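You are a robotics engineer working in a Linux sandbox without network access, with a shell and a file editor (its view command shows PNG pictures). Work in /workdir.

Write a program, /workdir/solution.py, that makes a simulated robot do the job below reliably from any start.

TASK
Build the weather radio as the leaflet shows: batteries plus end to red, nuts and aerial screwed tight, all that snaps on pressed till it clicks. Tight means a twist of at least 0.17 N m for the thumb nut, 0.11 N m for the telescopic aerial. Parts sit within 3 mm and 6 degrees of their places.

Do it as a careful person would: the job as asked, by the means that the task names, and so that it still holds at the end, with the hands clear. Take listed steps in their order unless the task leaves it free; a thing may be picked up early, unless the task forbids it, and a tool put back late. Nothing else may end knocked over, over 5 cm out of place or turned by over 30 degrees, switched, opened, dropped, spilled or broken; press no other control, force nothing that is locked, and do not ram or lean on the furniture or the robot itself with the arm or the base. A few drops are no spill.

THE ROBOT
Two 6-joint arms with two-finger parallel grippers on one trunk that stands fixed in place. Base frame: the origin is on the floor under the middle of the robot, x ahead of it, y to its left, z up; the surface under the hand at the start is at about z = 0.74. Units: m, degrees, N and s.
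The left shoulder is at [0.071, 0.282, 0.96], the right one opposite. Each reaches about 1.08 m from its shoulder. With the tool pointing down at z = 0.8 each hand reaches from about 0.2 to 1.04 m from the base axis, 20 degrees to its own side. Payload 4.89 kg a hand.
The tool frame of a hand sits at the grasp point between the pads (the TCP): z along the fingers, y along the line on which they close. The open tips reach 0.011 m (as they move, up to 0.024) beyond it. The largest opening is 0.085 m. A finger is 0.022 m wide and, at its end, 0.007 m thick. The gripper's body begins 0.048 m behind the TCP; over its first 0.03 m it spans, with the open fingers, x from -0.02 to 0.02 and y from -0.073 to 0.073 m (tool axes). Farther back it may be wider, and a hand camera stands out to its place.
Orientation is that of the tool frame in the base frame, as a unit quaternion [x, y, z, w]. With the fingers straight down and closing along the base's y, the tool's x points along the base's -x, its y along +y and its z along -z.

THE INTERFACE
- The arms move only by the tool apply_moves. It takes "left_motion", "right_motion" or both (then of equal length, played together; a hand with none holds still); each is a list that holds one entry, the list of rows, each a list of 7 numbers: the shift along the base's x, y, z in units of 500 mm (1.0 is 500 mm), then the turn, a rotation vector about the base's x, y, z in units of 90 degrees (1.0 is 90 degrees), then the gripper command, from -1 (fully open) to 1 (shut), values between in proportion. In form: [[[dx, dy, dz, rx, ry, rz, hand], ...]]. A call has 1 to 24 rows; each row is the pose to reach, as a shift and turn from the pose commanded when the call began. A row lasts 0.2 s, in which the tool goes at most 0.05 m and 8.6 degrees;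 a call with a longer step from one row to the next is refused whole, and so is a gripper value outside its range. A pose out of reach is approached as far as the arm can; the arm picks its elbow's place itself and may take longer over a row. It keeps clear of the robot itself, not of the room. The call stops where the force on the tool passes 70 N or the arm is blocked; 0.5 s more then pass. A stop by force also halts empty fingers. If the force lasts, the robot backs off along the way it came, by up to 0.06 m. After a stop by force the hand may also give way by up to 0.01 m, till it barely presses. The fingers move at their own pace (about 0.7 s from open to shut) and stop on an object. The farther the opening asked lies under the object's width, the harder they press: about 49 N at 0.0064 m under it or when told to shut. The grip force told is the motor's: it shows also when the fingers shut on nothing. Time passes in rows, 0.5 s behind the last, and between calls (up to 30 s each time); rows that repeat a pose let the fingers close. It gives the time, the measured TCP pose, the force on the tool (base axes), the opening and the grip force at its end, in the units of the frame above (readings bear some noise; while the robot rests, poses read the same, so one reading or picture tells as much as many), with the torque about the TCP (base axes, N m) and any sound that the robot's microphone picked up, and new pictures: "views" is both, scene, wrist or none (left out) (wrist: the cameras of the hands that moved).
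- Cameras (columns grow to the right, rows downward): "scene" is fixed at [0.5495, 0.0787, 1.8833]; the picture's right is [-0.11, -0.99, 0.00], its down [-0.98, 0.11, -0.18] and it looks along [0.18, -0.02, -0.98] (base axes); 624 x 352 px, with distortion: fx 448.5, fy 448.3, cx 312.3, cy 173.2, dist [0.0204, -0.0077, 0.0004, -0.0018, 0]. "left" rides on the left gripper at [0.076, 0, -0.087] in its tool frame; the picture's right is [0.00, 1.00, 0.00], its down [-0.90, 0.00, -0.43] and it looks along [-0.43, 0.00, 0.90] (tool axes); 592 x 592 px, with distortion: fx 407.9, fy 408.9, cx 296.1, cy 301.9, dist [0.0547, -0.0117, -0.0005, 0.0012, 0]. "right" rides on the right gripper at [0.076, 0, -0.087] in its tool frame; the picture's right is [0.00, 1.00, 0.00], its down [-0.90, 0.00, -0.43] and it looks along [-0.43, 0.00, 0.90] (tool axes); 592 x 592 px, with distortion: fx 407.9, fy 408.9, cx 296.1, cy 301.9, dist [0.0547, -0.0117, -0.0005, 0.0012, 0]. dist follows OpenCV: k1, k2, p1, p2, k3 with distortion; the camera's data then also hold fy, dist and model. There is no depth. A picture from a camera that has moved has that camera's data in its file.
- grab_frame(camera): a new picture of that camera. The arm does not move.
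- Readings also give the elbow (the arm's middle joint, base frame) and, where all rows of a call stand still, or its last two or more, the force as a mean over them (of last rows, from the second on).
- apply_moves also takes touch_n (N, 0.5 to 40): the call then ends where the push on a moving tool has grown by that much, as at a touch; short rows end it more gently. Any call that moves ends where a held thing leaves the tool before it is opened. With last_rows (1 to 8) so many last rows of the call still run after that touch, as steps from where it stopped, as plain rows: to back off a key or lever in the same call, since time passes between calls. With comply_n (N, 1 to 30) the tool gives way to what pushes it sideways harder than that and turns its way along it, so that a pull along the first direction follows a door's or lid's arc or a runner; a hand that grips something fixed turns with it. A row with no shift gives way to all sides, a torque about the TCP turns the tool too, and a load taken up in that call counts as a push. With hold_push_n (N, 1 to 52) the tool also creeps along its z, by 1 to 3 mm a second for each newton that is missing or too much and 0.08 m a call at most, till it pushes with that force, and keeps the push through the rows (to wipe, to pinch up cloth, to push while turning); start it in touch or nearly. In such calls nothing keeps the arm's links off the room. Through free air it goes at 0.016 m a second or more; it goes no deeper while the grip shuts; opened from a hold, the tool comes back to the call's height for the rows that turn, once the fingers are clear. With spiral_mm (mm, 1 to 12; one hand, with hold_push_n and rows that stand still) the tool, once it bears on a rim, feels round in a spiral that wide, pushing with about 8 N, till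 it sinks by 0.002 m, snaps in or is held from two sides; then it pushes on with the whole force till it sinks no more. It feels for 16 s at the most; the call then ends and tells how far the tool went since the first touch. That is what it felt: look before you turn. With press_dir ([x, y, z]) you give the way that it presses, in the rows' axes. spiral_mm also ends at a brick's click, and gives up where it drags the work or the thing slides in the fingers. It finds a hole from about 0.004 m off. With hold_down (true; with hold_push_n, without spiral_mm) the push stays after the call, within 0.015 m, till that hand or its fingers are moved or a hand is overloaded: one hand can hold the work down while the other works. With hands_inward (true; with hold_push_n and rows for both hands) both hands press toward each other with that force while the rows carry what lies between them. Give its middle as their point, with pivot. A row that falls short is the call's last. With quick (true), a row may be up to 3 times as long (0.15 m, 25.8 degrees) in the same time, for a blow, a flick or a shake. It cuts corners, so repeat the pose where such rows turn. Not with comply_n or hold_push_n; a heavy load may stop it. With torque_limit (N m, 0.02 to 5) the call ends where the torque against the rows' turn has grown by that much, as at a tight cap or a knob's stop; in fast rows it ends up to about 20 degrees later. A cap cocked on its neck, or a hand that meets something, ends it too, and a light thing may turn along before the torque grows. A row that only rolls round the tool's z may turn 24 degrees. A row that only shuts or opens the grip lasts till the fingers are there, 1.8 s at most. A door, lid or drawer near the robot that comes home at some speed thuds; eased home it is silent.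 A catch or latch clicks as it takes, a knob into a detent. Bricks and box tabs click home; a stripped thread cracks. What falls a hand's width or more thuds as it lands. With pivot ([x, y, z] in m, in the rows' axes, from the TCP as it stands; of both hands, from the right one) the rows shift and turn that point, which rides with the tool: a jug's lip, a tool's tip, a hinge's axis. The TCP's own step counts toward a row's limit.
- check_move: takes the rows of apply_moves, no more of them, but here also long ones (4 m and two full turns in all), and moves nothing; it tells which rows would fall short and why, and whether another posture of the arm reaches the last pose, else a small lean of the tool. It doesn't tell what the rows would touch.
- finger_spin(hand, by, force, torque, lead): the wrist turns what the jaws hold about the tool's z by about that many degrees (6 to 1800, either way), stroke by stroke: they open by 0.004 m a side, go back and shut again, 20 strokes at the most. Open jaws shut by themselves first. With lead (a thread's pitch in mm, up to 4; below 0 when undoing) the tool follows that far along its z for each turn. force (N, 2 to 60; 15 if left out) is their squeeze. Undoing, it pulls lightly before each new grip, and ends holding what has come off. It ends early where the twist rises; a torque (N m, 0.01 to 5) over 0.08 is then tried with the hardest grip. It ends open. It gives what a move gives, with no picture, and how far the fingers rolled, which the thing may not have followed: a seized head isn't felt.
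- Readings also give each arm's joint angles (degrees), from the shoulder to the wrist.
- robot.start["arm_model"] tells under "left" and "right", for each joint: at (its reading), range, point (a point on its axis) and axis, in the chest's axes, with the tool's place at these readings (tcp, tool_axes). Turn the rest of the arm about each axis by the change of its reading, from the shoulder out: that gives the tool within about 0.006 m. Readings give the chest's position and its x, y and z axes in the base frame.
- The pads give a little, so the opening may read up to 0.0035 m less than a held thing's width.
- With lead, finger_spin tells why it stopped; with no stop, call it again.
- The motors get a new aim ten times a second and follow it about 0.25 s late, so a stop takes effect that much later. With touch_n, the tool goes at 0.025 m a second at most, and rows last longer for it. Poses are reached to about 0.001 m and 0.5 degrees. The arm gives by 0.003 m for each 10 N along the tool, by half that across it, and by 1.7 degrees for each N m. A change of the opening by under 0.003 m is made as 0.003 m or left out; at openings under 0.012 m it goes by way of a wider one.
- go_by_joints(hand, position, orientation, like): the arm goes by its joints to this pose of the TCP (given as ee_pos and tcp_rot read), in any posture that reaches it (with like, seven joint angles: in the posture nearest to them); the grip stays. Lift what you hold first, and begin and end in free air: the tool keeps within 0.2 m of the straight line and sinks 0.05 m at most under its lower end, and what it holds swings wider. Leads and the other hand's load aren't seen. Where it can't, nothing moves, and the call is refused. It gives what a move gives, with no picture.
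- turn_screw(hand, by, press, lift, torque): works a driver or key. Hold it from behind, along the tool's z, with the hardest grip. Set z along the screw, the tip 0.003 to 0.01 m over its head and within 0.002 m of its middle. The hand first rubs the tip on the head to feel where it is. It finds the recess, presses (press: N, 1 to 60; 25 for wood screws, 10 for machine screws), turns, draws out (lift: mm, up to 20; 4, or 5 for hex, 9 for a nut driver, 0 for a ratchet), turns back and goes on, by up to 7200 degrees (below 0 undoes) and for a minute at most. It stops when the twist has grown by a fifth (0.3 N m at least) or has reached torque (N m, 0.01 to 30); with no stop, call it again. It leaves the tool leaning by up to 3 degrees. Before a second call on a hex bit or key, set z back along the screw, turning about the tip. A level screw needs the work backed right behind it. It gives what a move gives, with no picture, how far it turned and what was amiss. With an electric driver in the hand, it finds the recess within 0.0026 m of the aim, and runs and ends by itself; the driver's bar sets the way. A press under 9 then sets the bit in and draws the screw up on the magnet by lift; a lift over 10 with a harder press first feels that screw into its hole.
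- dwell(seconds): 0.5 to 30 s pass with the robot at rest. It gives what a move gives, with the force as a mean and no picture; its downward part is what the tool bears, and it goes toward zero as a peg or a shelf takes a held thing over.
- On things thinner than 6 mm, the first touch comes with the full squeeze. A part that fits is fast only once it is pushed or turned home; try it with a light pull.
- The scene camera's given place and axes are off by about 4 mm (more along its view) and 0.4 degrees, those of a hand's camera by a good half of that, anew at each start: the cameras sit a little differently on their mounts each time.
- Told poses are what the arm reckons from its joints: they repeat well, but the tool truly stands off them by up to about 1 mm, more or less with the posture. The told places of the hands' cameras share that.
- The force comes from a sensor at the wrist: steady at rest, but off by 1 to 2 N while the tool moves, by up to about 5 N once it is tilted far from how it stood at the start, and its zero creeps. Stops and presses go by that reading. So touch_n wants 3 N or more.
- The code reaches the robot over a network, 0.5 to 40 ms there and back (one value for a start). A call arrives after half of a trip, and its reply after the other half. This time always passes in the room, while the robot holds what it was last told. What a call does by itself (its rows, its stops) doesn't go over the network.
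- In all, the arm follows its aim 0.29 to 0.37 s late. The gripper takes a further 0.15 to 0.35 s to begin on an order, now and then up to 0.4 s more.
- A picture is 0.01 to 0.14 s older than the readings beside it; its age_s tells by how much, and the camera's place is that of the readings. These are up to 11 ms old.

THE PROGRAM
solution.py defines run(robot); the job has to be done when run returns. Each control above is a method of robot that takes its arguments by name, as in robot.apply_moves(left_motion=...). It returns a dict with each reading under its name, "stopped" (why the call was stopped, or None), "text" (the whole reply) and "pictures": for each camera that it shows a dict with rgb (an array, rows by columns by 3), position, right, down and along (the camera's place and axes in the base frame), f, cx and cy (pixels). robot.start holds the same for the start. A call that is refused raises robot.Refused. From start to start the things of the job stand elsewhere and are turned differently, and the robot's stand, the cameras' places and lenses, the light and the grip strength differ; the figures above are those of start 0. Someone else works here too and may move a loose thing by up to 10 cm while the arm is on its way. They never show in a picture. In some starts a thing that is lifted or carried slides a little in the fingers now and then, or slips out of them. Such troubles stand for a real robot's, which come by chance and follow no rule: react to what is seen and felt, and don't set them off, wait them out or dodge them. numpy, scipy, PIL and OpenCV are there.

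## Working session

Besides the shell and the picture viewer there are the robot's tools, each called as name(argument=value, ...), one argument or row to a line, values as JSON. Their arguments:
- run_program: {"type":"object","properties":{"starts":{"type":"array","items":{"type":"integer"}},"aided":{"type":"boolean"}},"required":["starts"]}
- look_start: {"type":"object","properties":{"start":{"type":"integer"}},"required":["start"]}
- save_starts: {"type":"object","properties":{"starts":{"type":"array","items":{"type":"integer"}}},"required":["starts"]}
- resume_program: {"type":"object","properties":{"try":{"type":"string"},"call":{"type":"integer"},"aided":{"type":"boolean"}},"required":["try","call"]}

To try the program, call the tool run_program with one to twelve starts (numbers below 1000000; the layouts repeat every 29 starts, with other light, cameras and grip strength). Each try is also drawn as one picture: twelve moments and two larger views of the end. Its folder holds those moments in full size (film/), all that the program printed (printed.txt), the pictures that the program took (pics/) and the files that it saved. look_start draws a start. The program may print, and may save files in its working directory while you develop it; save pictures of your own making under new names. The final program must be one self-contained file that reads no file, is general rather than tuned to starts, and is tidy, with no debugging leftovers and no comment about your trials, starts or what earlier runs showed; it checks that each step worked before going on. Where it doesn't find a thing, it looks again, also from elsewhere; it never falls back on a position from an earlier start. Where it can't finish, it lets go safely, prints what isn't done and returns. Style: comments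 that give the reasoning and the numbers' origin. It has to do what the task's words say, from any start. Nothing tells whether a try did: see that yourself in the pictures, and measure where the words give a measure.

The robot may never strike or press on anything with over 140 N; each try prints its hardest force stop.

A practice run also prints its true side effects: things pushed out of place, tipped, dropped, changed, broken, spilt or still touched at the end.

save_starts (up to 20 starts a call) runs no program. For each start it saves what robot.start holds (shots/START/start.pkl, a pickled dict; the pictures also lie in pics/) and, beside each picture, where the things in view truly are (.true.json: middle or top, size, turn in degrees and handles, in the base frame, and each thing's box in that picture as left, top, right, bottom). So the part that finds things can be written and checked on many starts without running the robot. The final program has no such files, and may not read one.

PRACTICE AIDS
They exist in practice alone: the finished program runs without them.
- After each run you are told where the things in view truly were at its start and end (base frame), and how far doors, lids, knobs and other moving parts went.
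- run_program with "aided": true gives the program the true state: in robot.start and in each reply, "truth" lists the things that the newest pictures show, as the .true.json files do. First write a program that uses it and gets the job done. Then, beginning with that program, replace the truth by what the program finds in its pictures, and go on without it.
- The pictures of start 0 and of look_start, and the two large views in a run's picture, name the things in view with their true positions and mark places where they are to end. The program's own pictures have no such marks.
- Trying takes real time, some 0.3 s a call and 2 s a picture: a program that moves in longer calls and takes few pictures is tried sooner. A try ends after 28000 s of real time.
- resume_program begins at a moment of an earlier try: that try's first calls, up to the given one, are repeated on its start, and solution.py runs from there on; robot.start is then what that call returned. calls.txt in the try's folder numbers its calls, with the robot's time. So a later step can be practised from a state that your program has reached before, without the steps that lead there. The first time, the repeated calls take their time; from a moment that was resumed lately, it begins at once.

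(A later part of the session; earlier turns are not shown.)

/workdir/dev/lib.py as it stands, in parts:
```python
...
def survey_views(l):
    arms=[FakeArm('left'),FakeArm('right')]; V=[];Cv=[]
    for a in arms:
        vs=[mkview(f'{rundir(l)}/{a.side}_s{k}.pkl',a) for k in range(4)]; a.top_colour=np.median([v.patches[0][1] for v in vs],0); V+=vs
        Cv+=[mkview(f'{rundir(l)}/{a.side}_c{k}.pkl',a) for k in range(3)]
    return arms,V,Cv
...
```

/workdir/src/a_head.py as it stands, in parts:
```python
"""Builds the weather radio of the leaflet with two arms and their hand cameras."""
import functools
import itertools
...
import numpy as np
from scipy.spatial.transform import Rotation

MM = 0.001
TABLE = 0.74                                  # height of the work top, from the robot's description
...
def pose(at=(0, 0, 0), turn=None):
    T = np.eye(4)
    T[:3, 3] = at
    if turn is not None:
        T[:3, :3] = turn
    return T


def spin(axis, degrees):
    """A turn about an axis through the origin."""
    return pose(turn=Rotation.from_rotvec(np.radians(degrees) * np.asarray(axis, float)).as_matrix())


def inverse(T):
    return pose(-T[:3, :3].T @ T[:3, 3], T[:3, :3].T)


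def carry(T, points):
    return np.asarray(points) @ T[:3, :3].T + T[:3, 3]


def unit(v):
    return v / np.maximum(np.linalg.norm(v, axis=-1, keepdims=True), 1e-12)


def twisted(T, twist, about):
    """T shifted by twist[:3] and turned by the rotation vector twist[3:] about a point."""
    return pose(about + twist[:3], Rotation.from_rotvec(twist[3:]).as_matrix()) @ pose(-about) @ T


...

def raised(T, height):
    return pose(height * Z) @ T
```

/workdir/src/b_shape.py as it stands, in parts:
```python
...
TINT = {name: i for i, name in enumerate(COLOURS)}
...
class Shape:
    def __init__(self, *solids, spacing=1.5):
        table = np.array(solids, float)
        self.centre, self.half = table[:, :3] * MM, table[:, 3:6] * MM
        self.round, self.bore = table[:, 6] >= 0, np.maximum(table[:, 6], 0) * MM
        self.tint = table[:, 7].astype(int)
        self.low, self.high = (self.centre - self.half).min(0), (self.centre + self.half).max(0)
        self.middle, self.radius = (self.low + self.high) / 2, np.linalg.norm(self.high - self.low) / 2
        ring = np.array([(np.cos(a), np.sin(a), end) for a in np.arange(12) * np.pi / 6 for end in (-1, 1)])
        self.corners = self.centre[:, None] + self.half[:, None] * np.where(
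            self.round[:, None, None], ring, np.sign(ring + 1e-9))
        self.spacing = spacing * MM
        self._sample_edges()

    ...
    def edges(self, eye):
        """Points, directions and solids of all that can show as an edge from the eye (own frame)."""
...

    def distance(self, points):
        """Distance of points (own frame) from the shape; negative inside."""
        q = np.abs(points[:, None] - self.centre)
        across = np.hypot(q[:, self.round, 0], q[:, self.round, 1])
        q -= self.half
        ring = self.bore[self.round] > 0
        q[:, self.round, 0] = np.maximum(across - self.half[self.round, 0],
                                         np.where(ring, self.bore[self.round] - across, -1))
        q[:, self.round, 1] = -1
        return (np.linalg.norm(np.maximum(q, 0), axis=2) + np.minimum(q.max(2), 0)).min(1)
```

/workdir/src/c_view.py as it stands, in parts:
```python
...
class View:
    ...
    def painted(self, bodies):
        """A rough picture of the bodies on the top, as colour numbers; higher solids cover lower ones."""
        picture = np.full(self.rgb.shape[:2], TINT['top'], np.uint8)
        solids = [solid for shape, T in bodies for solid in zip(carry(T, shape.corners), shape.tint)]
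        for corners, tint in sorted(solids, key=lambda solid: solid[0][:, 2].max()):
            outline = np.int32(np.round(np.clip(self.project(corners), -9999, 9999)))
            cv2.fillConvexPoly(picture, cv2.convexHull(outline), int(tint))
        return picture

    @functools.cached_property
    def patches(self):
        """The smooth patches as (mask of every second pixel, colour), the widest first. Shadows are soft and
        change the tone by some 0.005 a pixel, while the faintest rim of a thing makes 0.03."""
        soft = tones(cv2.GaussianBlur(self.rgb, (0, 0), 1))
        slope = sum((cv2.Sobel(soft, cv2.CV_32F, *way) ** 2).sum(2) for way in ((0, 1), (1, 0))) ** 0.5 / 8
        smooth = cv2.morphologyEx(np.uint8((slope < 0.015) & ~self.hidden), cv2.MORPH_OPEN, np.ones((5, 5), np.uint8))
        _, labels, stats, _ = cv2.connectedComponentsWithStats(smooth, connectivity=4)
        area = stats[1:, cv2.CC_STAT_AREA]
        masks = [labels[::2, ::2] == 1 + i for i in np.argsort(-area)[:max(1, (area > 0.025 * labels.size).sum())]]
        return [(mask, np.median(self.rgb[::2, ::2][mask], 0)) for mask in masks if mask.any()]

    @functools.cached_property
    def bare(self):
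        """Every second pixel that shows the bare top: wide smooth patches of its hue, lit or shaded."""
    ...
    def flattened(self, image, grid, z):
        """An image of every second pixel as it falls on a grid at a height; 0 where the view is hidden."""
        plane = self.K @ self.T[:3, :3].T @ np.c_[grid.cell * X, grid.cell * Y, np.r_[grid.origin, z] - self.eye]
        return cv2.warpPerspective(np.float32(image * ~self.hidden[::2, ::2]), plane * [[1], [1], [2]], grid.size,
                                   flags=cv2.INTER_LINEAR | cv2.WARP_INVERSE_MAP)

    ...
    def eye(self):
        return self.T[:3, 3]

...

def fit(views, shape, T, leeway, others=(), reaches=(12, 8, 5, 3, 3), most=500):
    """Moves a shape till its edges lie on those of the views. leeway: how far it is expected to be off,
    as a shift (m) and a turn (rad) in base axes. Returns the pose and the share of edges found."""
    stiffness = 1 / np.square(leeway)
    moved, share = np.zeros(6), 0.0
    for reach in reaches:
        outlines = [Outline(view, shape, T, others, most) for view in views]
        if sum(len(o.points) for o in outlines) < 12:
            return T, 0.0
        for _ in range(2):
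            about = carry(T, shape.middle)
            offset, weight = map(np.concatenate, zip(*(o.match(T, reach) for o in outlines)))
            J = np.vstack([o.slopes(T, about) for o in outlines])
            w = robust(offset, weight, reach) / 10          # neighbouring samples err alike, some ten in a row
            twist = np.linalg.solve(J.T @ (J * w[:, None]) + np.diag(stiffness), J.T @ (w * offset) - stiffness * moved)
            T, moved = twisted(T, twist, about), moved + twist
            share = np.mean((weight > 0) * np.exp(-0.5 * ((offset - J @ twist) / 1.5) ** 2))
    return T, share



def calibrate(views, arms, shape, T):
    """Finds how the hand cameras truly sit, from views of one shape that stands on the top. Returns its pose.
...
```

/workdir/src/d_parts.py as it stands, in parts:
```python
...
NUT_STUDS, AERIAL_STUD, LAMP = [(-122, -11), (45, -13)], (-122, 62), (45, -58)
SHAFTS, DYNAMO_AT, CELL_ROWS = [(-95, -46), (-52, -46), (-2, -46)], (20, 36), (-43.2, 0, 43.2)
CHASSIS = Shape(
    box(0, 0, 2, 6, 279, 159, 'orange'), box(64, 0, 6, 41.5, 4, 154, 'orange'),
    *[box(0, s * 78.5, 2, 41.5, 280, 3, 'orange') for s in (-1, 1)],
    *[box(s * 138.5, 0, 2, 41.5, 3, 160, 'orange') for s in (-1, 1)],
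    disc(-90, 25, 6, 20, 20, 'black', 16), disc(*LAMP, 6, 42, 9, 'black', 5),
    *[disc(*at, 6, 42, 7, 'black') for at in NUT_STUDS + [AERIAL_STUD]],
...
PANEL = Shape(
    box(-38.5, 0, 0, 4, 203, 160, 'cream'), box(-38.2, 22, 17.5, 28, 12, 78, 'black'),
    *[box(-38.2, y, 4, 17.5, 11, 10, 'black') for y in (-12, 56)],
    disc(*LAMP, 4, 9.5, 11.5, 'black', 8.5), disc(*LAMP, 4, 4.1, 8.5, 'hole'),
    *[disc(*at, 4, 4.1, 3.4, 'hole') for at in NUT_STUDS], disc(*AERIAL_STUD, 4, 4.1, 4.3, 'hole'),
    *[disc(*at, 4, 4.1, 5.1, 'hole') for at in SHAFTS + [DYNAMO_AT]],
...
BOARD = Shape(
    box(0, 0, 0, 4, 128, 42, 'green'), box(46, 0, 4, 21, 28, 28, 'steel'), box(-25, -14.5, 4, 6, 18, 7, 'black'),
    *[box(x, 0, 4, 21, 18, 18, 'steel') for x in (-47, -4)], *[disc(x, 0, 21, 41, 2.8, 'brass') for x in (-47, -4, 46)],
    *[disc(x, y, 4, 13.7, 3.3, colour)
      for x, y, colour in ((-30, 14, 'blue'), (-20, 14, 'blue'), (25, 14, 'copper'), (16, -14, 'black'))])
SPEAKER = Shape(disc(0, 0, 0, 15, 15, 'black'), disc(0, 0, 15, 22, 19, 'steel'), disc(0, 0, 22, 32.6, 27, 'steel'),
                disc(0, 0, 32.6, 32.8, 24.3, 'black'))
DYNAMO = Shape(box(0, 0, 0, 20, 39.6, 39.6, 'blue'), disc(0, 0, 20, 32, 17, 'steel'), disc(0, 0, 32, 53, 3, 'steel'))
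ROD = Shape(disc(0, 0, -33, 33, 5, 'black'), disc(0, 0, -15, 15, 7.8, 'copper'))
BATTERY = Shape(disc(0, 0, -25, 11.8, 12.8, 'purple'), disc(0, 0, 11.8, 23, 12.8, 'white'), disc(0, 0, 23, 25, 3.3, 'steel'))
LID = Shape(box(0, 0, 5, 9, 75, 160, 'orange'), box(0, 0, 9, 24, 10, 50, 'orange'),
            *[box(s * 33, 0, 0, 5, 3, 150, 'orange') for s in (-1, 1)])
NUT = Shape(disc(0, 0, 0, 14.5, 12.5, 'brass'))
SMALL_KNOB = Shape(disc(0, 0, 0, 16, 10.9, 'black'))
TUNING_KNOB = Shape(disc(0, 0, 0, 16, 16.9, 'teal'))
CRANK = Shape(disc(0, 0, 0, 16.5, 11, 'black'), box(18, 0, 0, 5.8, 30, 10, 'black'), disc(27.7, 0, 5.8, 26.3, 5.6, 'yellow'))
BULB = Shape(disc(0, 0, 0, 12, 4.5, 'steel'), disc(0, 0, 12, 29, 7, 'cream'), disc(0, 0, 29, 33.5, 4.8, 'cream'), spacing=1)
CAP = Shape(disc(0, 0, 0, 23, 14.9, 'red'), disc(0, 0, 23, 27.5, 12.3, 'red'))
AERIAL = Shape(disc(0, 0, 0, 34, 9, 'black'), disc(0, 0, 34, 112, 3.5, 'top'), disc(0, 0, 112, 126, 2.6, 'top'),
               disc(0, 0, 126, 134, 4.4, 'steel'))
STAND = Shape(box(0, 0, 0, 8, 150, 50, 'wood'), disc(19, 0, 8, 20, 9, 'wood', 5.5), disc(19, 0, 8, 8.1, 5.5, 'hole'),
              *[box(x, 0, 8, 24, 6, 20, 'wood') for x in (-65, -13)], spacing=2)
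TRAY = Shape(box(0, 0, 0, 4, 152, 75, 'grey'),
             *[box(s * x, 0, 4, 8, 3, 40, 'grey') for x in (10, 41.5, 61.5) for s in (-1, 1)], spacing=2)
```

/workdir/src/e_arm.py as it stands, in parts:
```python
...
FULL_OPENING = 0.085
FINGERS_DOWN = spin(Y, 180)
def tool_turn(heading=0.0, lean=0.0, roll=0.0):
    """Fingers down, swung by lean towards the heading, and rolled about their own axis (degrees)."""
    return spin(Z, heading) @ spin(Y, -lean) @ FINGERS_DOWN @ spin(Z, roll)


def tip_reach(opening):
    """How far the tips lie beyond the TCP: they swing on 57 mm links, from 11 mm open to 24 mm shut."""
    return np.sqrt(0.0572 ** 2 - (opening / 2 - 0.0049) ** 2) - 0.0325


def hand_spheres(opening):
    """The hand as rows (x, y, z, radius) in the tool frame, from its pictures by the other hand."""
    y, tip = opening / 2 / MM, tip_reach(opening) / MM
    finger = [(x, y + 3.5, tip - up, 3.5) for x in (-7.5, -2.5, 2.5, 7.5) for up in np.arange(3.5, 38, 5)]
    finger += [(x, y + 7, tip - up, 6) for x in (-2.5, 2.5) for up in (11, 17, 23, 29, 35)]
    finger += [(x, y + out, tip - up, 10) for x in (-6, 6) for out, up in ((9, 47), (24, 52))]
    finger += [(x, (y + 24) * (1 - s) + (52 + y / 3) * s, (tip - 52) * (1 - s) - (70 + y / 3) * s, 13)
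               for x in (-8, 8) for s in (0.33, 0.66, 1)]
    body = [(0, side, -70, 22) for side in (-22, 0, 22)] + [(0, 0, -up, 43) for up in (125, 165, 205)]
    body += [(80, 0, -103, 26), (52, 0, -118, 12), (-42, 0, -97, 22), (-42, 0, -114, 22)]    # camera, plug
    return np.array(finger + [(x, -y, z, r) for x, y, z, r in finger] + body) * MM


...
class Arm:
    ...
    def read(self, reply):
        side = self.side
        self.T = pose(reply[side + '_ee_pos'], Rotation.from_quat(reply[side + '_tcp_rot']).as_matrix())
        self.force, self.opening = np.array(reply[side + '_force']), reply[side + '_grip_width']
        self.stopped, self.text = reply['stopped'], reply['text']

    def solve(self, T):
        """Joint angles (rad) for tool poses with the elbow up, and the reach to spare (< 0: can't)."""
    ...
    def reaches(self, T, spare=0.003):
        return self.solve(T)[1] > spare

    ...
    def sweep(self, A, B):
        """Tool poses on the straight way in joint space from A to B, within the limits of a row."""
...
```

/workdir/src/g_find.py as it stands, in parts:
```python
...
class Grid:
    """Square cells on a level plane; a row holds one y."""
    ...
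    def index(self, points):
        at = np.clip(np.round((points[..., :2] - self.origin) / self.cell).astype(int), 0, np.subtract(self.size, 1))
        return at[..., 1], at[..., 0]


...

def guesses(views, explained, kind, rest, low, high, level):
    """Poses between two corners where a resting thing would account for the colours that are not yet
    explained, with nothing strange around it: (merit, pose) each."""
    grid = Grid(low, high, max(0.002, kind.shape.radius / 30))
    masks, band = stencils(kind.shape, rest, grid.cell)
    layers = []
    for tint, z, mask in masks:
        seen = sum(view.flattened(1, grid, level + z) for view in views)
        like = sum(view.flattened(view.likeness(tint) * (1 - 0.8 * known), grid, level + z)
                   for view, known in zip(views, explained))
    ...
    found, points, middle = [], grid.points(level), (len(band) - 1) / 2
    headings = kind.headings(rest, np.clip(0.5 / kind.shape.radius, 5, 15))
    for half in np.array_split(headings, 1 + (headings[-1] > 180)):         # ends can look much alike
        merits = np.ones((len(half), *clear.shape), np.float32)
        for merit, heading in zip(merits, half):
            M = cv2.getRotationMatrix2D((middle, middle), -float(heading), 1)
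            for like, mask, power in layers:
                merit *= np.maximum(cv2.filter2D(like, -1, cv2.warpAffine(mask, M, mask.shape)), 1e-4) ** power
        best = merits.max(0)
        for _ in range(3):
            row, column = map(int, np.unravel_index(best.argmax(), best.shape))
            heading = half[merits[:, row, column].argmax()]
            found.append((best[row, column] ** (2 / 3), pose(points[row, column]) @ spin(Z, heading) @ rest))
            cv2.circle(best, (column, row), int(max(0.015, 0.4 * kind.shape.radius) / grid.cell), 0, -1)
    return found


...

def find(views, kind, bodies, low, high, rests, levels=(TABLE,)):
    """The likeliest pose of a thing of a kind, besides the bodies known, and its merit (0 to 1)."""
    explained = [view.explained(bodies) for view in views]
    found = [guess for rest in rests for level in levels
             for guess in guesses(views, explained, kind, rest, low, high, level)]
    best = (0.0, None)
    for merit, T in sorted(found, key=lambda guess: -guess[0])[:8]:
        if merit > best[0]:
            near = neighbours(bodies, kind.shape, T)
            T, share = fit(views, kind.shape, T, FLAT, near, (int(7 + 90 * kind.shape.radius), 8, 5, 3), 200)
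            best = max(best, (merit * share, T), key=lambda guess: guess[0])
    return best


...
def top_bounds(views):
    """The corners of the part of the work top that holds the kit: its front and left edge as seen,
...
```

View /workdir/dev/m.png

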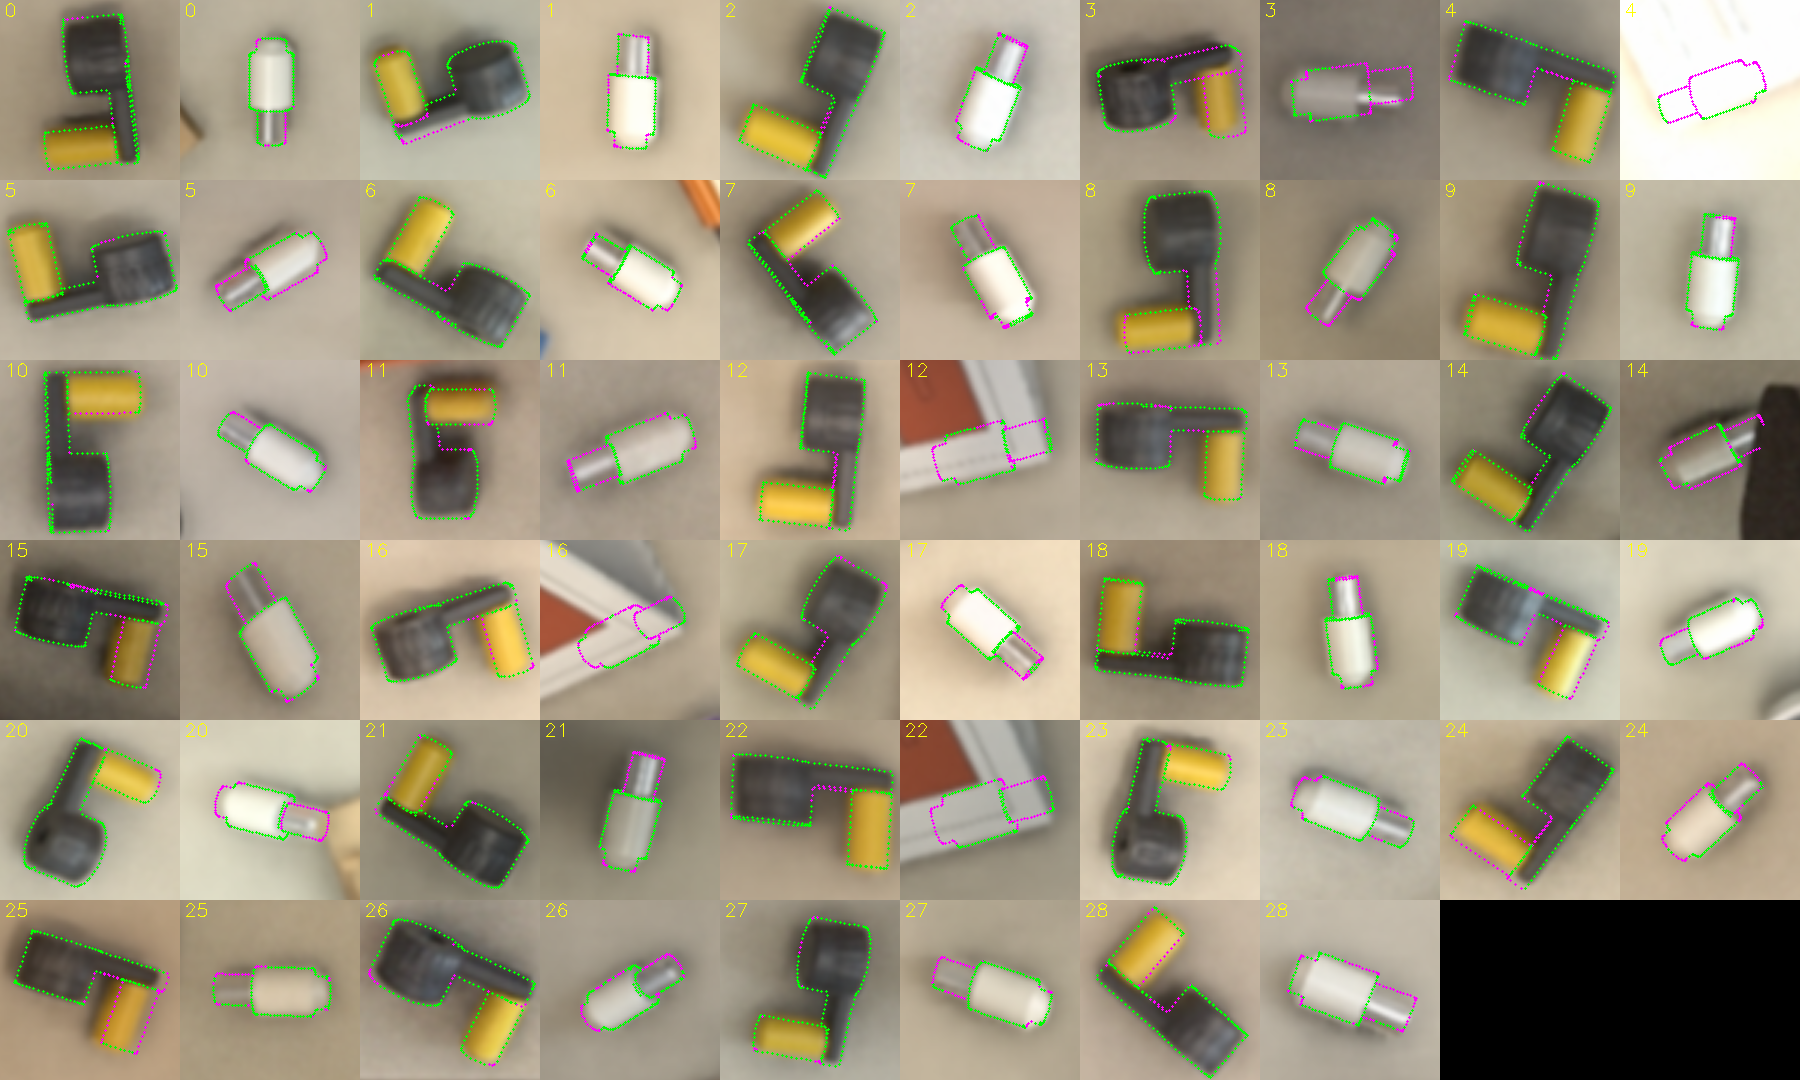

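```bash
cd /workdir && cp -r src /tmp/src_old && python - <<'E'
import re
def sub(f,a,b):
    s=open(f).read(); assert a in s,(f,a); open(f,'w').write(s.replace(a,b))
sub('src/a_head.py','from scipy.spatial.transform import Rotation\n','from scipy import ndimage\nfrom scipy.sparse import csgraph\nfrom scipy.spatial.transform import Rotation\n')
sub('src/a_head.py','def raised(T, height):\n    return pose(height * Z) @ T\n','''def raised(T, height):
    return pose(height * Z) @ T


def backed(T, distance):
    """A tool pose drawn back along its fingers."""
    return T @ pose(-distance * Z)


def mm(*at):
    return pose(np.multiply(at, MM))
''')
sub('src/b_shape.py',"        table = np.array(solids, float)\n","        self.solids = table = np.array(solids, float)\n")
sub('src/b_shape.py',"    def distance(self, points):",'''    @functools.cached_property
    def block(self):
        """Points that fill the box around the shape, at most 2 cm apart."""
        sides = [np.linspace(low, high, int((high - low) / 0.02) + 2) for low, high in zip(self.low, self.high)]
        return np.array(list(itertools.product(*sides)))

    def distance(self, points):''')
sub('src/c_view.py','''def fit(views, shape, T, leeway, others=(), reaches=(12, 8, 5, 3, 3), most=500):
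    """Moves a shape till its edges lie on those of the views. leeway: how far it is expected to be off,
    as a shift (m) and a turn (rad) in base axes. Returns the pose and the share of edges found."""
    stiffness = 1 / np.square(leeway)
''','''def fit(views, shape, T, leeway, others=(), reaches=(12, 8, 5, 3, 3), most=500, axes=np.eye(3)):
    """Moves a shape till its edges lie on those of the views. leeway: how far it is expected to be off,
    as a shift (m) and a turn (rad) along the axes. Returns the pose and the share of edges found."""
    axes = np.kron(np.eye(2), axes)
    stiffness = axes / np.square(leeway) @ axes.T
''')
sub('src/c_view.py',"J.T @ (J * w[:, None]) + np.diag(stiffness), J.T @ (w * offset) - stiffness * moved)","J.T @ (J * w[:, None]) + stiffness, J.T @ (w * offset) - stiffness @ moved)")
sub('src/c_view.py',"    return T, share\n\n\n\n","    return T, share\n\n\n")
sub('src/e_arm.py','def hand_spheres(opening):','@functools.lru_cache(maxsize=256)\ndef hand_spheres(opening):')
E
cat > src/f_kinds.py <<'E'


# ---------------------------------------------------------------------------------------------
# Kinds of things, and the ways to hold them
# ---------------------------------------------------------------------------------------------

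UPRIGHT, LYING = np.eye(4), spin(Y, 90)
ON_EDGE = spin(Y, 10) @ spin(X, 90)           # the crank on its side: its hub is 5.4 mm thicker than its handle
LEANS = (0, 15, -15, 30, -30, 45)             # above 0 the camera is on top; underneath it soon meets the top

Grip = collections.namedtuple('Grip', 'tool width')         # the tool's pose in the thing's frame


def grips(at, width, below, headings=(0,), leans=LEANS, rest=UPRIGHT):
    """Grips on a resting thing that close across each heading, on a point and a width in mm. The pads reach
    below that point by so much. They are 22 mm wide, so the more they lean, the more it is their corner that holds."""
    found = []
    for heading, lean in itertools.product(headings, leans):
        a = np.radians(lean)
        tip = mm(11 * np.sign(lean) * (np.cos(a) - 1 + abs(lean) / 45), 0, 11 * abs(np.sin(a)) - below)
        tool = pose(carry(rest, np.multiply(at, MM))) @ spin(Z, heading) @ tip @ tool_turn(0, lean, 180)
        found.append(Grip(inverse(rest) @ backed(tool, tip_reach(width * MM)), width * MM))
    return found


class Kind:
    """fold: how many turns about its own z leave it alike. rests: how it can lie on the top."""

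    def __init__(self, name, shape, grips=(), fold=1, rests=(UPRIGHT,), reversible=False, count=1):
        self.name, self.shape, self.grips, self.count = name, shape, grips, count
        self.symmetries = np.array([spin(Z, 360 * k / fold) @ flip for k in range(fold)
                                    for flip in (UPRIGHT, spin(X, 180))[:1 + reversible]])
        self.rests = [pose(-carry(R, shape.middle) * (1, 1, 0) - carry(R, shape.corners)[..., 2].min() * Z) @ R
                      for R in rests]

    def headings(self, rest, step):
        """The turns about the vertical in which a rest looks different."""
        fold = ((rest @ self.symmetries @ inverse(rest))[:, 2, 2] > 0.999).sum()
        return np.arange(0, 360 / fold - 1e-6, max(step, 15 * (fold > 4)))


ROUND, BOTH_WAYS, ACROSS = 24, (0, 180), (90, -90)
WALL_GRIPS = [grip for s in (-1, 1) for at, headings in (
    *[((x, s * 78.5, 36), BOTH_WAYS) for x in (-50, -10, 30)], *[((s * 138.5, y, 36), ACROSS) for y in (-22, 22)])
    for grip in grips(at, 3, 10, headings, (0, 15))]

# Large and striking things come first: what they explain can't be taken for a smaller thing.
KINDS = {kind.name: kind for kind in (
    Kind('chassis', CHASSIS, WALL_GRIPS),
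    Kind('panel', PANEL, grips((-38.2, 22, 22.5), 12, 9, (90,))),           # the camera then sees past its edge
    Kind('lid', LID, grips((0, 0, 17), 10, 5.7, (90,)) + grips((0, 0, 17), 50, 5.7), 2),
    Kind('stand', STAND),
    Kind('tray', TRAY, fold=2),
    Kind('tuner board', BOARD, grips((-4, 0, 13), 18, 6.5, BOTH_WAYS + ACROSS) + grips((46, 0, 13), 28, 6.5, BOTH_WAYS)),
    Kind('loudspeaker', SPEAKER, grips((0, 0, 27), 53.6, 9.3), ROUND),
    Kind('dynamo', DYNAMO, grips((0, 0, 16), 40, 6.5), 4),
    Kind('ferrite rod', ROD, grips((0, 0, 0), 15.5, 5, rest=LYING) + grips((0, 0, 0), 66, 5, (90,), rest=LYING),
         ROUND, [LYING], reversible=True),
    Kind('battery', BATTERY, grips((0, 0, 0), 25, 6.2, BOTH_WAYS, rest=LYING) + grips((0, 0, 0), 50, 9, ACROSS, rest=LYING),
         ROUND, [LYING], count=3),
    Kind('tuning knob', TUNING_KNOB, grips((0, 0, 9), 33.6, 6), ROUND),
    Kind('cap', CAP, grips((0, 0, 17), 29.5, 6), ROUND),
    Kind('crank', CRANK, grips((0, 0, 9.5), 22, 6, BOTH_WAYS, (0, 15, -15))
         + grips((11.2, 1.9, 17), 43.5, 9, ACROSS, rest=ON_EDGE) + grips((0, 0, 8.2), 16.5, 7, BOTH_WAYS, rest=ON_EDGE),
         rests=[ON_EDGE, UPRIGHT]),
    Kind('thumb nut', NUT, grips((0, 0, 8.5), 24.8, 5.2), ROUND, count=2),
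    Kind('small knob', SMALL_KNOB, grips((0, 0, 9), 22, 6), ROUND, count=2),
    Kind('aerial', AERIAL, grips((0, 0, 95), 8, 11, leans=(0, 15, 30)), ROUND),
    # Taken near its tip and leaning towards its base, the lying bulb can be turned upright in the same grip.
    Kind('bulb', BULB, grips((0, 0, 29.5), 13.6, 6, leans=(-23, -45), rest=LYING)
         + grips((0, 0, 20), 13.6, 5, BOTH_WAYS, rest=LYING) + grips((0, 0, 16.7), 33.5, 5.5, ACROSS, rest=LYING),
         ROUND, [LYING]))}


class Thing:
    def __init__(self, kind, T):
        self.kind, self.shape, self.T = kind, kind.shape, T
        self.seat = None                      # its pose in the chassis, once it is there

    @property
    def middle(self):
        return carry(self.T, self.shape.middle)


class Step:
    """A part's way into the chassis. seat: its pose there when it is let go (mm), which may lie so much too high
    by slack. push: the force to seat it in the grip (N). top: where to press on it for a click, in its own frame."""

    def __init__(self, name, seat, slack=1.5, push=6, top=None, twist=None):
        self.kind, self.seat, self.slack, self.push = KINDS[name], seat, slack * MM, push
        self.top, self.twist = top, twist


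# The leaflet's order. The batteries' own z is their plus end; it goes to the red contacts at the chassis' +x.
STEPS = [
    Step('dynamo', mm(*DYNAMO_AT, 6)),
    Step('loudspeaker', mm(-90, 25, 6)),
    Step('tuner board', mm(-48, -46, 18)),
    Step('ferrite rod', mm(-34.3, 34, 26.5) @ spin(Z, 90) @ LYING),
    *[Step('battery', mm(102, y, 26.7) @ LYING, slack=9, push=17, top=12.8) for y in CELL_ROWS],
    Step('panel', mm(0, 0, 42)),
    Step('lid', mm(101.5, 0, 37.5), slack=6, push=20, top=24),
    *[Step('thumb nut', mm(*at, 51.8), twist=0.17) for at in NUT_STUDS],
    Step('tuning knob', mm(*SHAFTS[2], 48.5), top=16),
    *[Step('small knob', mm(*at, 48.5), top=16) for at in SHAFTS[:2]],
    Step('crank', mm(*DYNAMO_AT, 48), top=16.5),
    Step('bulb', mm(*LAMP, 39), push=0, top=25.5),
    Step('cap', mm(*LAMP, 46), top=26),
    Step('aerial', mm(*AERIAL_STUD, 49.3), twist=0.11)]
E
sed -i 's/^import functools/import collections\nimport functools/' src/a_head.py
python - <<'E'
def sub(f,a,b):
    s=open(f).read(); assert a in s,(f,a); open(f,'w').write(s.replace(a,b))
f='/workdir/src/g_find.py'
s=open(f).read(); open(f,'w').write('\n'+s)
sub(f,'''def guesses(views, explained, kind, rest, low, high, level):
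    """Poses between two corners where''','''def guesses(views, explained, kind, rest, low, high, level, allowed):
    """Allowed poses between two corners where''')
sub(f,"        best = merits.max(0)\n","        best = merits.max(0) * allowed(points)\n")
sub(f,'''def find(views, kind, bodies, low, high, rests, levels=(TABLE,)):''','''def find(views, kind, bodies, low, high, rests, levels, allowed):''')
sub(f,"guesses(views, explained, kind, rest, low, high, level)]","guesses(views, explained, kind, rest, low, high, level, allowed)]")
E
cat > src/h_bench.py <<'E'


# ---------------------------------------------------------------------------------------------
# The work top: what is where, and how much room there is
# ---------------------------------------------------------------------------------------------

AMPLE = 0.03                                  # room beyond this isn't worked out
SURE = 0.25                                   # things score 0.3 to 0.85, look-alikes mostly under 0.2


class Bench:
    def __init__(self, views):
        self.things = []
        self.low, self.high = top_bounds(views)
        self.grid = Grid((0.4, -0.8), (1.35, 0.7), 0.007)
        points = self.grid.points(TABLE)[..., :2]
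        self.on_top = ((points > self.low + 0.012) & (points < (9, self.high[1] - 0.012))).all(2)
        self.foreign = np.zeros_like(self.on_top)
        self.clutter = np.full((1, *self.on_top.shape), AMPLE)

    def one(self, name):
        return next((thing for thing in self.things if thing.kind.name == name), None)

    def bodies(self, *but):
        return [(thing.shape, thing.T) for thing in self.things if thing not in but]

    def place_radio(self, T):
        """The chassis has been seen at a pose, and all that is in it with it."""
        for thing in self.things:
            if thing.seat is not None:
                thing.T = T @ thing.seat

    def allowed(self, points):
        return ~self.foreign[self.grid.index(points)]

    def carve(self, views):
        """Marks all else that stands on the top: whatever rises from cells that show neither the bare top nor
        a known thing, as high as no view passes over it. Patches wider than any part, such as the leaflet
        with its drawings of the parts, are foreign and never searched."""
        known = [view.bare | (cv2.dilate(np.uint8(view.painted(self.bodies()) != TINT['top']),
                                         np.ones((25, 25), np.uint8))[::2, ::2] > 0) for view in views]
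        layers = [self.on_top]
        for z in TABLE + self.grid.cell * np.arange(40):
            solid = layers[-1] & (sum(view.flattened(k, self.grid, z) for view, k in zip(views, known)) < 0.5)
            layers.append(ndimage.binary_opening(solid, np.ones((3, 3))))     # rims of shadows are thinner
        self.foreign = ndimage.binary_dilation(ndimage.binary_opening(layers[1], np.ones((11, 11))), np.ones((7, 7)))
        self.clutter = ndimage.distance_transform_edt(~np.array(layers[1:] + [layers[0] & False] * 16)) * self.grid.cell

    def room(self, spheres, *but):
        """How far each sphere (x, y, z, radius) is from everything on the top."""
        centres, radius = spheres[..., :3].reshape(-1, 3), spheres[..., 3].ravel()
        layer = np.clip(np.round((centres[:, 2] - TABLE) / self.grid.cell).astype(int), 0, len(self.clutter) - 1)
        room = np.minimum(self.clutter[(layer, *self.grid.index(centres))] - radius, AMPLE)
        for shape, T in self.bodies(*but):
            near = np.flatnonzero(np.linalg.norm(centres - carry(T, shape.middle), axis=1) - radius < shape.radius + AMPLE)
            if len(near):
                room[near] = np.minimum(room[near], shape.distance(carry(inverse(T), centres[near])) - radius[near])
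        return room.reshape(spheres.shape[:-1])

    def footprint(self, bodies):
        cells = np.zeros(self.on_top.shape, np.uint8)
        for shape, T in bodies:
            rows, columns = self.grid.index(carry(T, shape.corners).reshape(-1, 3))
            cv2.fillConvexPoly(cells, cv2.convexHull(np.int32(np.c_[columns, rows])), 1)
        return cells > 0

    def floor_room(self, bodies):
        """For each cell, how far it is from the bodies, the clutter and the top's edges."""
        return np.minimum(ndimage.distance_transform_edt(self.on_top & ~self.footprint(bodies)) * self.grid.cell,
                          self.clutter[0])

    def spots(self, thing, towards, keep_free=()):
        """Free poses in which a thing can be put down, in every rest and heading, on the way to a point."""
        room = np.float32(self.floor_room(self.bodies(thing) + list(keep_free)))
        points, found = self.grid.points(TABLE), []
        detour = sum(np.linalg.norm(points - end, axis=2) for end in (thing.middle, towards))
        detour += 3 * np.maximum(points[..., 0] - 0.78, 0)                   # leaning grips need reach to spare
        n = int(thing.shape.radius / self.grid.cell) + 1
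        row, column = np.array(room.shape) // 2
        for rest in thing.kind.rests:
            for heading in thing.kind.headings(rest, 30):
                turned = spin(Z, heading) @ rest
                cells = self.footprint([(thing.shape, pose(points[row, column]) @ turned)])
                around = cv2.erode(room, np.uint8(cells[row - n:row + n + 1, column - n:column + n + 1]))
                merit = np.where(around > 0.016, np.minimum(around, 0.05) - 0.06 * detour, -9.0)
                for _ in range(4):
                    best = np.unravel_index(merit.argmax(), merit.shape)
                    if merit[best] > -9:
                        found.append(pose(points[best]) @ turned)
                    merit[np.linalg.norm(points - points[best], axis=2) < 0.12] = -9
        return found
E
cat > src/i_plan.py <<'E'


# ---------------------------------------------------------------------------------------------
# Planning grips and ways
# ---------------------------------------------------------------------------------------------

HOVER, LOOK = 0.045, 0.08                     # a part waits so high over its seat; a hand looks from so far back
GAPS = (0.022, 0.014, 0.008)                  # how much wider than a thing the fingers open, if there is room
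HANDLING = 1.5                                # the cost of one more pick, in the units of strain()

Hold = collections.namedtuple('Hold', 'cost arm grip tool opening')


def strain(arm, tools, lift):
    """How awkward tool poses are (inf: the hand can't come to them, or can't lift from them). Fingers straight down
    cost nothing, a lean of 40 degrees costs 1, and so do pads that stand 12 degrees out of level."""
    joints, spare = arm.solve(tools)
    for other in (raised(tools, lift), backed(tools, LOOK)):
        spare = np.minimum(spare, arm.solve(other)[1])
    lean, tilt = np.degrees(np.arccos(np.clip(-tools[..., 2, 2], -1, 1))), np.degrees(np.arcsin(tools[..., 2, 1].clip(-1, 1)))
    cost = (lean / 40) ** 2 + (tilt / 12) ** 2 + (joints[..., 5] / 5) ** 4 + 0.3 * np.exp(-np.abs(spare) / 0.008)
    cost += 5 * np.minimum(tools[..., 1, 3] * arm.out, 0) ** 2               # the other arm's side is its own
    return np.where((spare > 0.003) & (lean < 75) & (np.abs(tilt) < 20), cost, np.inf)


def best_hold(bench, arm, thing, T, grip, lift, gaps=GAPS):
    """The best of the alike ways for an arm to have a grip on a thing at a pose, or None."""
    tools = T @ thing.kind.symmetries @ grip.tool
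    costs = strain(arm, tools, lift)
    best = Hold(np.inf, arm, grip, None, None)
    for i in np.argsort(costs):
        if costs[i] >= best.cost:
            break
        shut = arm.spheres(tools[i], grip.width)
        if (shut[:, 2] - shut[:, 3]).min() < TABLE + 0.5 * MM or bench.room(shut, thing).min() < 0.5 * MM:
            continue
        for gap in gaps:
            opening = min(grip.width + gap, FULL_OPENING)
            coming = np.repeat(arm.spheres(tools[i], opening)[None], 5, 0)
            coming[..., :3] -= np.outer(np.linspace(0, 1, 5) ** 1.5 * LOOK, tools[i][:3, 2])[:, None]
            room = bench.room(coming, thing).min()
            own = (thing.shape.distance(carry(inverse(T), coming[0, :, :3])) - coming[0, :, 3]).min()
            cost = costs[i] + 0.6 * max(0, 1 - room / 0.008) + 10 * (gaps[0] - gap)
            if min(room, own) > 0.5 * MM and cost < best.cost:
                best = Hold(cost, arm, grip, tools[i], opening)
    return best if best.cost < np.inf else None


def plan(bench, arms, thing, goals, spots=(), lift=HOVER):
    """The cheapest way to bring a thing to one of the goals, if need be by way of spots where it changes hands
    or grips: a list of (hold to take it, pose to bring it to, hold there), or None. It is a shortest path
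    between poses and grips; only the links on the best path so far are checked for room."""
    poses = [thing.T, *goals, *spots]
    lifts = [0.025] + [lift] * len(goals) + [0.025] * len(spots)
    ways = list(itertools.product(arms, thing.kind.grips))
    alike = np.array(poses)[:, None] @ thing.kind.symmetries
    costs = np.array([strain(arm, alike @ grip.tool, HOVER * 0 + 0.025).min(1) for arm, grip in ways]).T
    holds, n = {}, len(poses)
    while True:
        graph = np.full((n + len(ways),) * 2, np.inf)
        graph[:n, n:] = costs + HANDLING / 2
        total, before = csgraph.dijkstra(csgraph.csgraph_from_dense(graph, null_value=np.inf), directed=False,
                                         indices=0, return_predecessors=True)
        path = [1 + int(total[1:1 + len(goals)].argmin())]
        if total[path[0]] == np.inf:
            return None
        while path[0]:
            path.insert(0, before[path[0]])
        links = [(min(pair), max(pair) - n) for pair in zip(path, path[1:])]
        unchecked = [link for link in links if link not in holds]
        if not unchecked:
            return [(holds[take], poses[put[0]], holds[put]) for take, put in zip(links[::2], links[1::2])]
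        for p, w in unchecked:
            holds[p, w] = hold = best_hold(bench, ways[w][0], thing, poses[p], ways[w][1], lifts[p])
            costs[p, w] = hold.cost if hold else np.inf


def plan_seating(bench, arms, thing, seat):
    """Looks for spots only if no single grip does it at a low cost."""
    legs = plan(bench, arms, thing, [seat])
    if legs and legs[0][0].cost + legs[0][2].cost < HANDLING + 0.5:
        return legs
    return plan(bench, arms, thing, [seat], bench.spots(thing, seat[:3, 3]))


def route(bench, arm, goal):
    """Ways that lead the hand and its load to a pose, each to be ended before the next: the lowest arch
    that keeps 15 mm from everything, or near its ends as much as these allow. None if there is none."""
    def spheres(T):
        load = carry(T @ arm.in_hand, arm.load.shape.block) if arm.load else np.zeros((0, 3))
        return np.r_[arm.spheres(T, max(arm.opening, arm.asked)), np.c_[load, np.zeros(len(load))]]

    def over(T, level):
        """The pose lifted till its lowest point is on a level, and drawn in as far as the arm's reach asks."""
        lowest = (spheres(T)[:, 2] - spheres(T)[:, 3]).min()
        T, inward = raised(T, max(0, level - lowest)), pose(0.005 * unit((arm.base - T[:3, 3]) * (1, 1, 0)))
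        for _ in range(40):
            if arm.reaches(T):
                break
            T = inward @ T
        return T

    # A thing may have been moved since it was last seen, so longer ways keep above all loose parts.
    far = np.linalg.norm(goal[:2, 3] - arm.T[:2, 3]) > 0.05
    for level in TABLE + np.array([0, 0.06, 0.08, 0.1, 0.13, 0.16, 0.2, 0.25, 0.3])[int(far):]:
        stops = [arm.T, over(arm.T, level), over(goal, level), goal]
        if not all(arm.reaches(T, 0) for T in stops[1:]):
            continue
        ways = [arm.sweep(A, B) for A, B in zip(stops, stops[1:]) if not np.allclose(A, B, atol=1e-5)]
        rows = np.array([spheres(T) for T in [arm.T] + sum(ways, [])])
        rows = np.concatenate([np.linspace(a, b, 4, endpoint=False) for a, b in zip(rows, rows[1:])] + [rows[-1:]])
        room = np.minimum(bench.room(rows, arm.load), rows[..., 2] - rows[..., 3] - TABLE)
        needed = np.min([room[end] + 0.15 * np.linalg.norm((rows - rows[end])[..., :2], axis=2) for end in (0, -1)], 0)
        if (room >= np.minimum(0.015, 0.6 * needed - MM)).all():
            return ways
    return None


def within_reach(arms, chassis):
    """Whether each seat of chassis poses can be worked on from straight above, as screwing and pressing need."""
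    tcp = np.array([step.seat[:3, 3] + (step.kind.grips[0].tool[2, 3] * step.seat[2, 2] + HOVER + 0.01) * Z for step in STEPS])
    tools = np.tile(FINGERS_DOWN, (len(chassis), len(tcp), 1, 1))
    tools[..., :3, 3] = np.array([carry(T, tcp) for T in chassis])
    return np.any([arm.reaches(tools, 0.005) for arm in arms], 0).all(1)


def plan_chassis(bench, arms):
    """The nearest place within reach to slide the chassis to: its poses on the way, and the parts in that way."""
    chassis = bench.one('chassis')
    twists = np.array([(-x, y, 0, 0, 0, np.radians(turn)) for x in np.arange(0, 0.25, 0.01)
                       for y in np.arange(-0.2, 0.21, 0.02) for turn in (0, -12, 12, -24, 24)])
    effort = np.linalg.norm(twists * (1, 1, 0, 0, 0, 0.2), axis=1)
    good = within_reach(arms, [twisted(chassis.T, twist, chassis.middle) for twist in twists])
    loose = [thing for thing in bench.things if thing.kind.grips and thing.kind.name not in ('chassis', 'aerial')]
    fixed_room = bench.floor_room(bench.bodies(chassis, *loose))
    # The fingers need 2 cm between a part and the chassis' wall.
    margins = [ndimage.distance_transform_edt(~bench.footprint([(t.shape, t.T)])) * bench.grid.cell < 0.02 for t in loose]
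    under = bench.footprint([(CHASSIS, chassis.T)])
    best = (np.inf, None, None)
    for i in np.argsort(effort):
        if good[i] and effort[i] < best[0]:
            way = [twisted(chassis.T, twists[i] * s, chassis.middle) for s in np.linspace(0, 1, 5)]
            swept = bench.footprint([(CHASSIS, T) for T in way]) & ~under
            blocking = [thing for thing, margin in zip(loose, margins) if (margin & swept).any()]
            cost = effort[i] + sum(0.05 + thing.shape.radius for thing in blocking)
            if cost < best[0] and fixed_room[swept].min(initial=1) > 0.012:
                best = (cost, way, blocking)
    return best[1:]
E
sed -i 's/HOVER \* 0 + 0.025/0.025/' src/i_plan.py
cat > dev/p1.py <<'E'
from lib import *
cv2.setNumThreads(1)
# survey offline -> bench pickles
def survey(l):
    arms,V,Cv=survey_views(l); b=Bench(V); out=[]
    for k in KINDS.values():
        if k.name=='loudspeaker': b.carve(V)
        for i in range(k.count):
            lo,hi=b.low-.01,b.high+.01
            if k.name=='aerial': c=b.one('stand').middle; lo,hi=c-.1,c+.1
            m,T=find(V,k,b.bodies(),lo,hi,k.rests[:1],(TABLE+.008*(k.name=='aerial'),),b.allowed)
            t=Thing(k,T)
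            if k.name=='chassis': t.T=calibrate(V+Cv,arms,CHASSIS,T); t.seat=np.eye(4)
            if m>SURE or k.name=='chassis': b.things.append(t)
            out.append(f"{k.name[:5]} {m*100:.0f}")
    b.carve(V+Cv)
    print(l,', '.join(out),flush=True)
    pickle.dump((list((t.kind.name,t.T) for t in b.things),[a.mount_error for a in arms]),open(f'/tmp/found{l}.pkl','wb'))
    things=b.things; b.things=[]; b.clutter=np.float32(b.clutter); pickle.dump(b.__dict__|{'grid':None},open(f'/tmp/bench{l}.pkl','wb'))
for l in map(int,sys.argv[1:]): survey(l)
E
cd dev; export OPENBLAS_NUM_THREADS=1; (python p1.py $(seq 0 14) > /tmp/a.txt & python p1.py $(seq 15 28) > /tmp/b.txt; wait); cat /tmp/a.txt /tmp/b.txt | cut -c 1-4,140-
```

```text
0 chank 66, thumb 80, thumb 72, small 79, small 79, aeria 49, bulb 51
1 chank 71, thumb 68, thumb 68, small 80, small 71, aeria 56, bulb 43
2 chank 66, thumb 69, thumb 65, small 80, small 70, aeria 60, bulb 37
3 chank 72, thumb 72, thumb 63, small 84, small 77, aeria 60, bulb 36
4 chank 68, thumb 73, thumb 66, small 84, small 81, aeria 47, bulb 15
5 chank 72, thumb 79, thumb 67, small 82, small 72, aeria 52, bulb 35
6 chank 71, thumb 66, thumb 64, small 80, small 75, aeria 62, bulb 47
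7 chank 65, thumb 75, thumb 57, small 78, small 67, aeria 59, bulb 32
8 chank 73, thumb 74, thumb 73, small 79, small 74, aeria 43, bulb 33
9 chank 68, thumb 74, thumb 9, small 79, small 73, aeria 63, bulb 34
10 crank 69, thumb 74, thumb 69, small 80, small 73, aeria 49, bulb 48
11 crank 73, thumb 66, thumb 34, small 83, small 76, aeria 55, bulb 47
12 crank 65, thumb 83, thumb 75, small 76, small 74, aeria 58, bulb 16
13 crank 60, thumb 70, thumb 67, small 80, small 67, aeria 54, bulb 47
14 crank 69, thumb 80, thumb 80, small 79, small 74, aeria 62, bulb 34
15 crank 62, thumb 80, thumb 71, small 76, small 73, aeria 48, bulb 42
16 crank 67, thumb 72, thumb 63, small 82, small 70, aeria 52, bulb 30
17 crank 58, thumb 69, thumb 53, small 64, small 64, aeria 55, bulb 39
18 crank 67, thumb 72, thumb 70, small 78, small 74, aeria 61, bulb 37
19 crank 52, thumb 79, thumb 69, small 76, small 68, aeria 46, bulb 48
20 crank 81, thumb 80, thumb 68, small 85, small 80, aeria 58, bulb 43
21 crank 66, thumb 84, thumb 76, small 84, small 74, aeria 61, bulb 37
22 crank 67, thumb 75, thumb 64, small 83, small 69, aeria 61, bulb 29
23 crank 76, thumb 73, thumb 70, small 75, small 69, aeria 38, bulb 44
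24 crank 69, thumb 70, thumb 9, small 75, small 72, aeria 61, bulb 45
25 crank 75, thumb 73, thumb 72, small 86, small 85, aeria 51, bulb 40
26 crank 52, thumb 80, thumb 73, small 73, small 71, aeria 54, bulb 46
27 crank 48, thumb 74, thumb 60, small 75, small 67, aeria 56, bulb 41
28 crank 62, thumb 67, thumb 65, small 84, small 82, aeria 60, bulb 46
```

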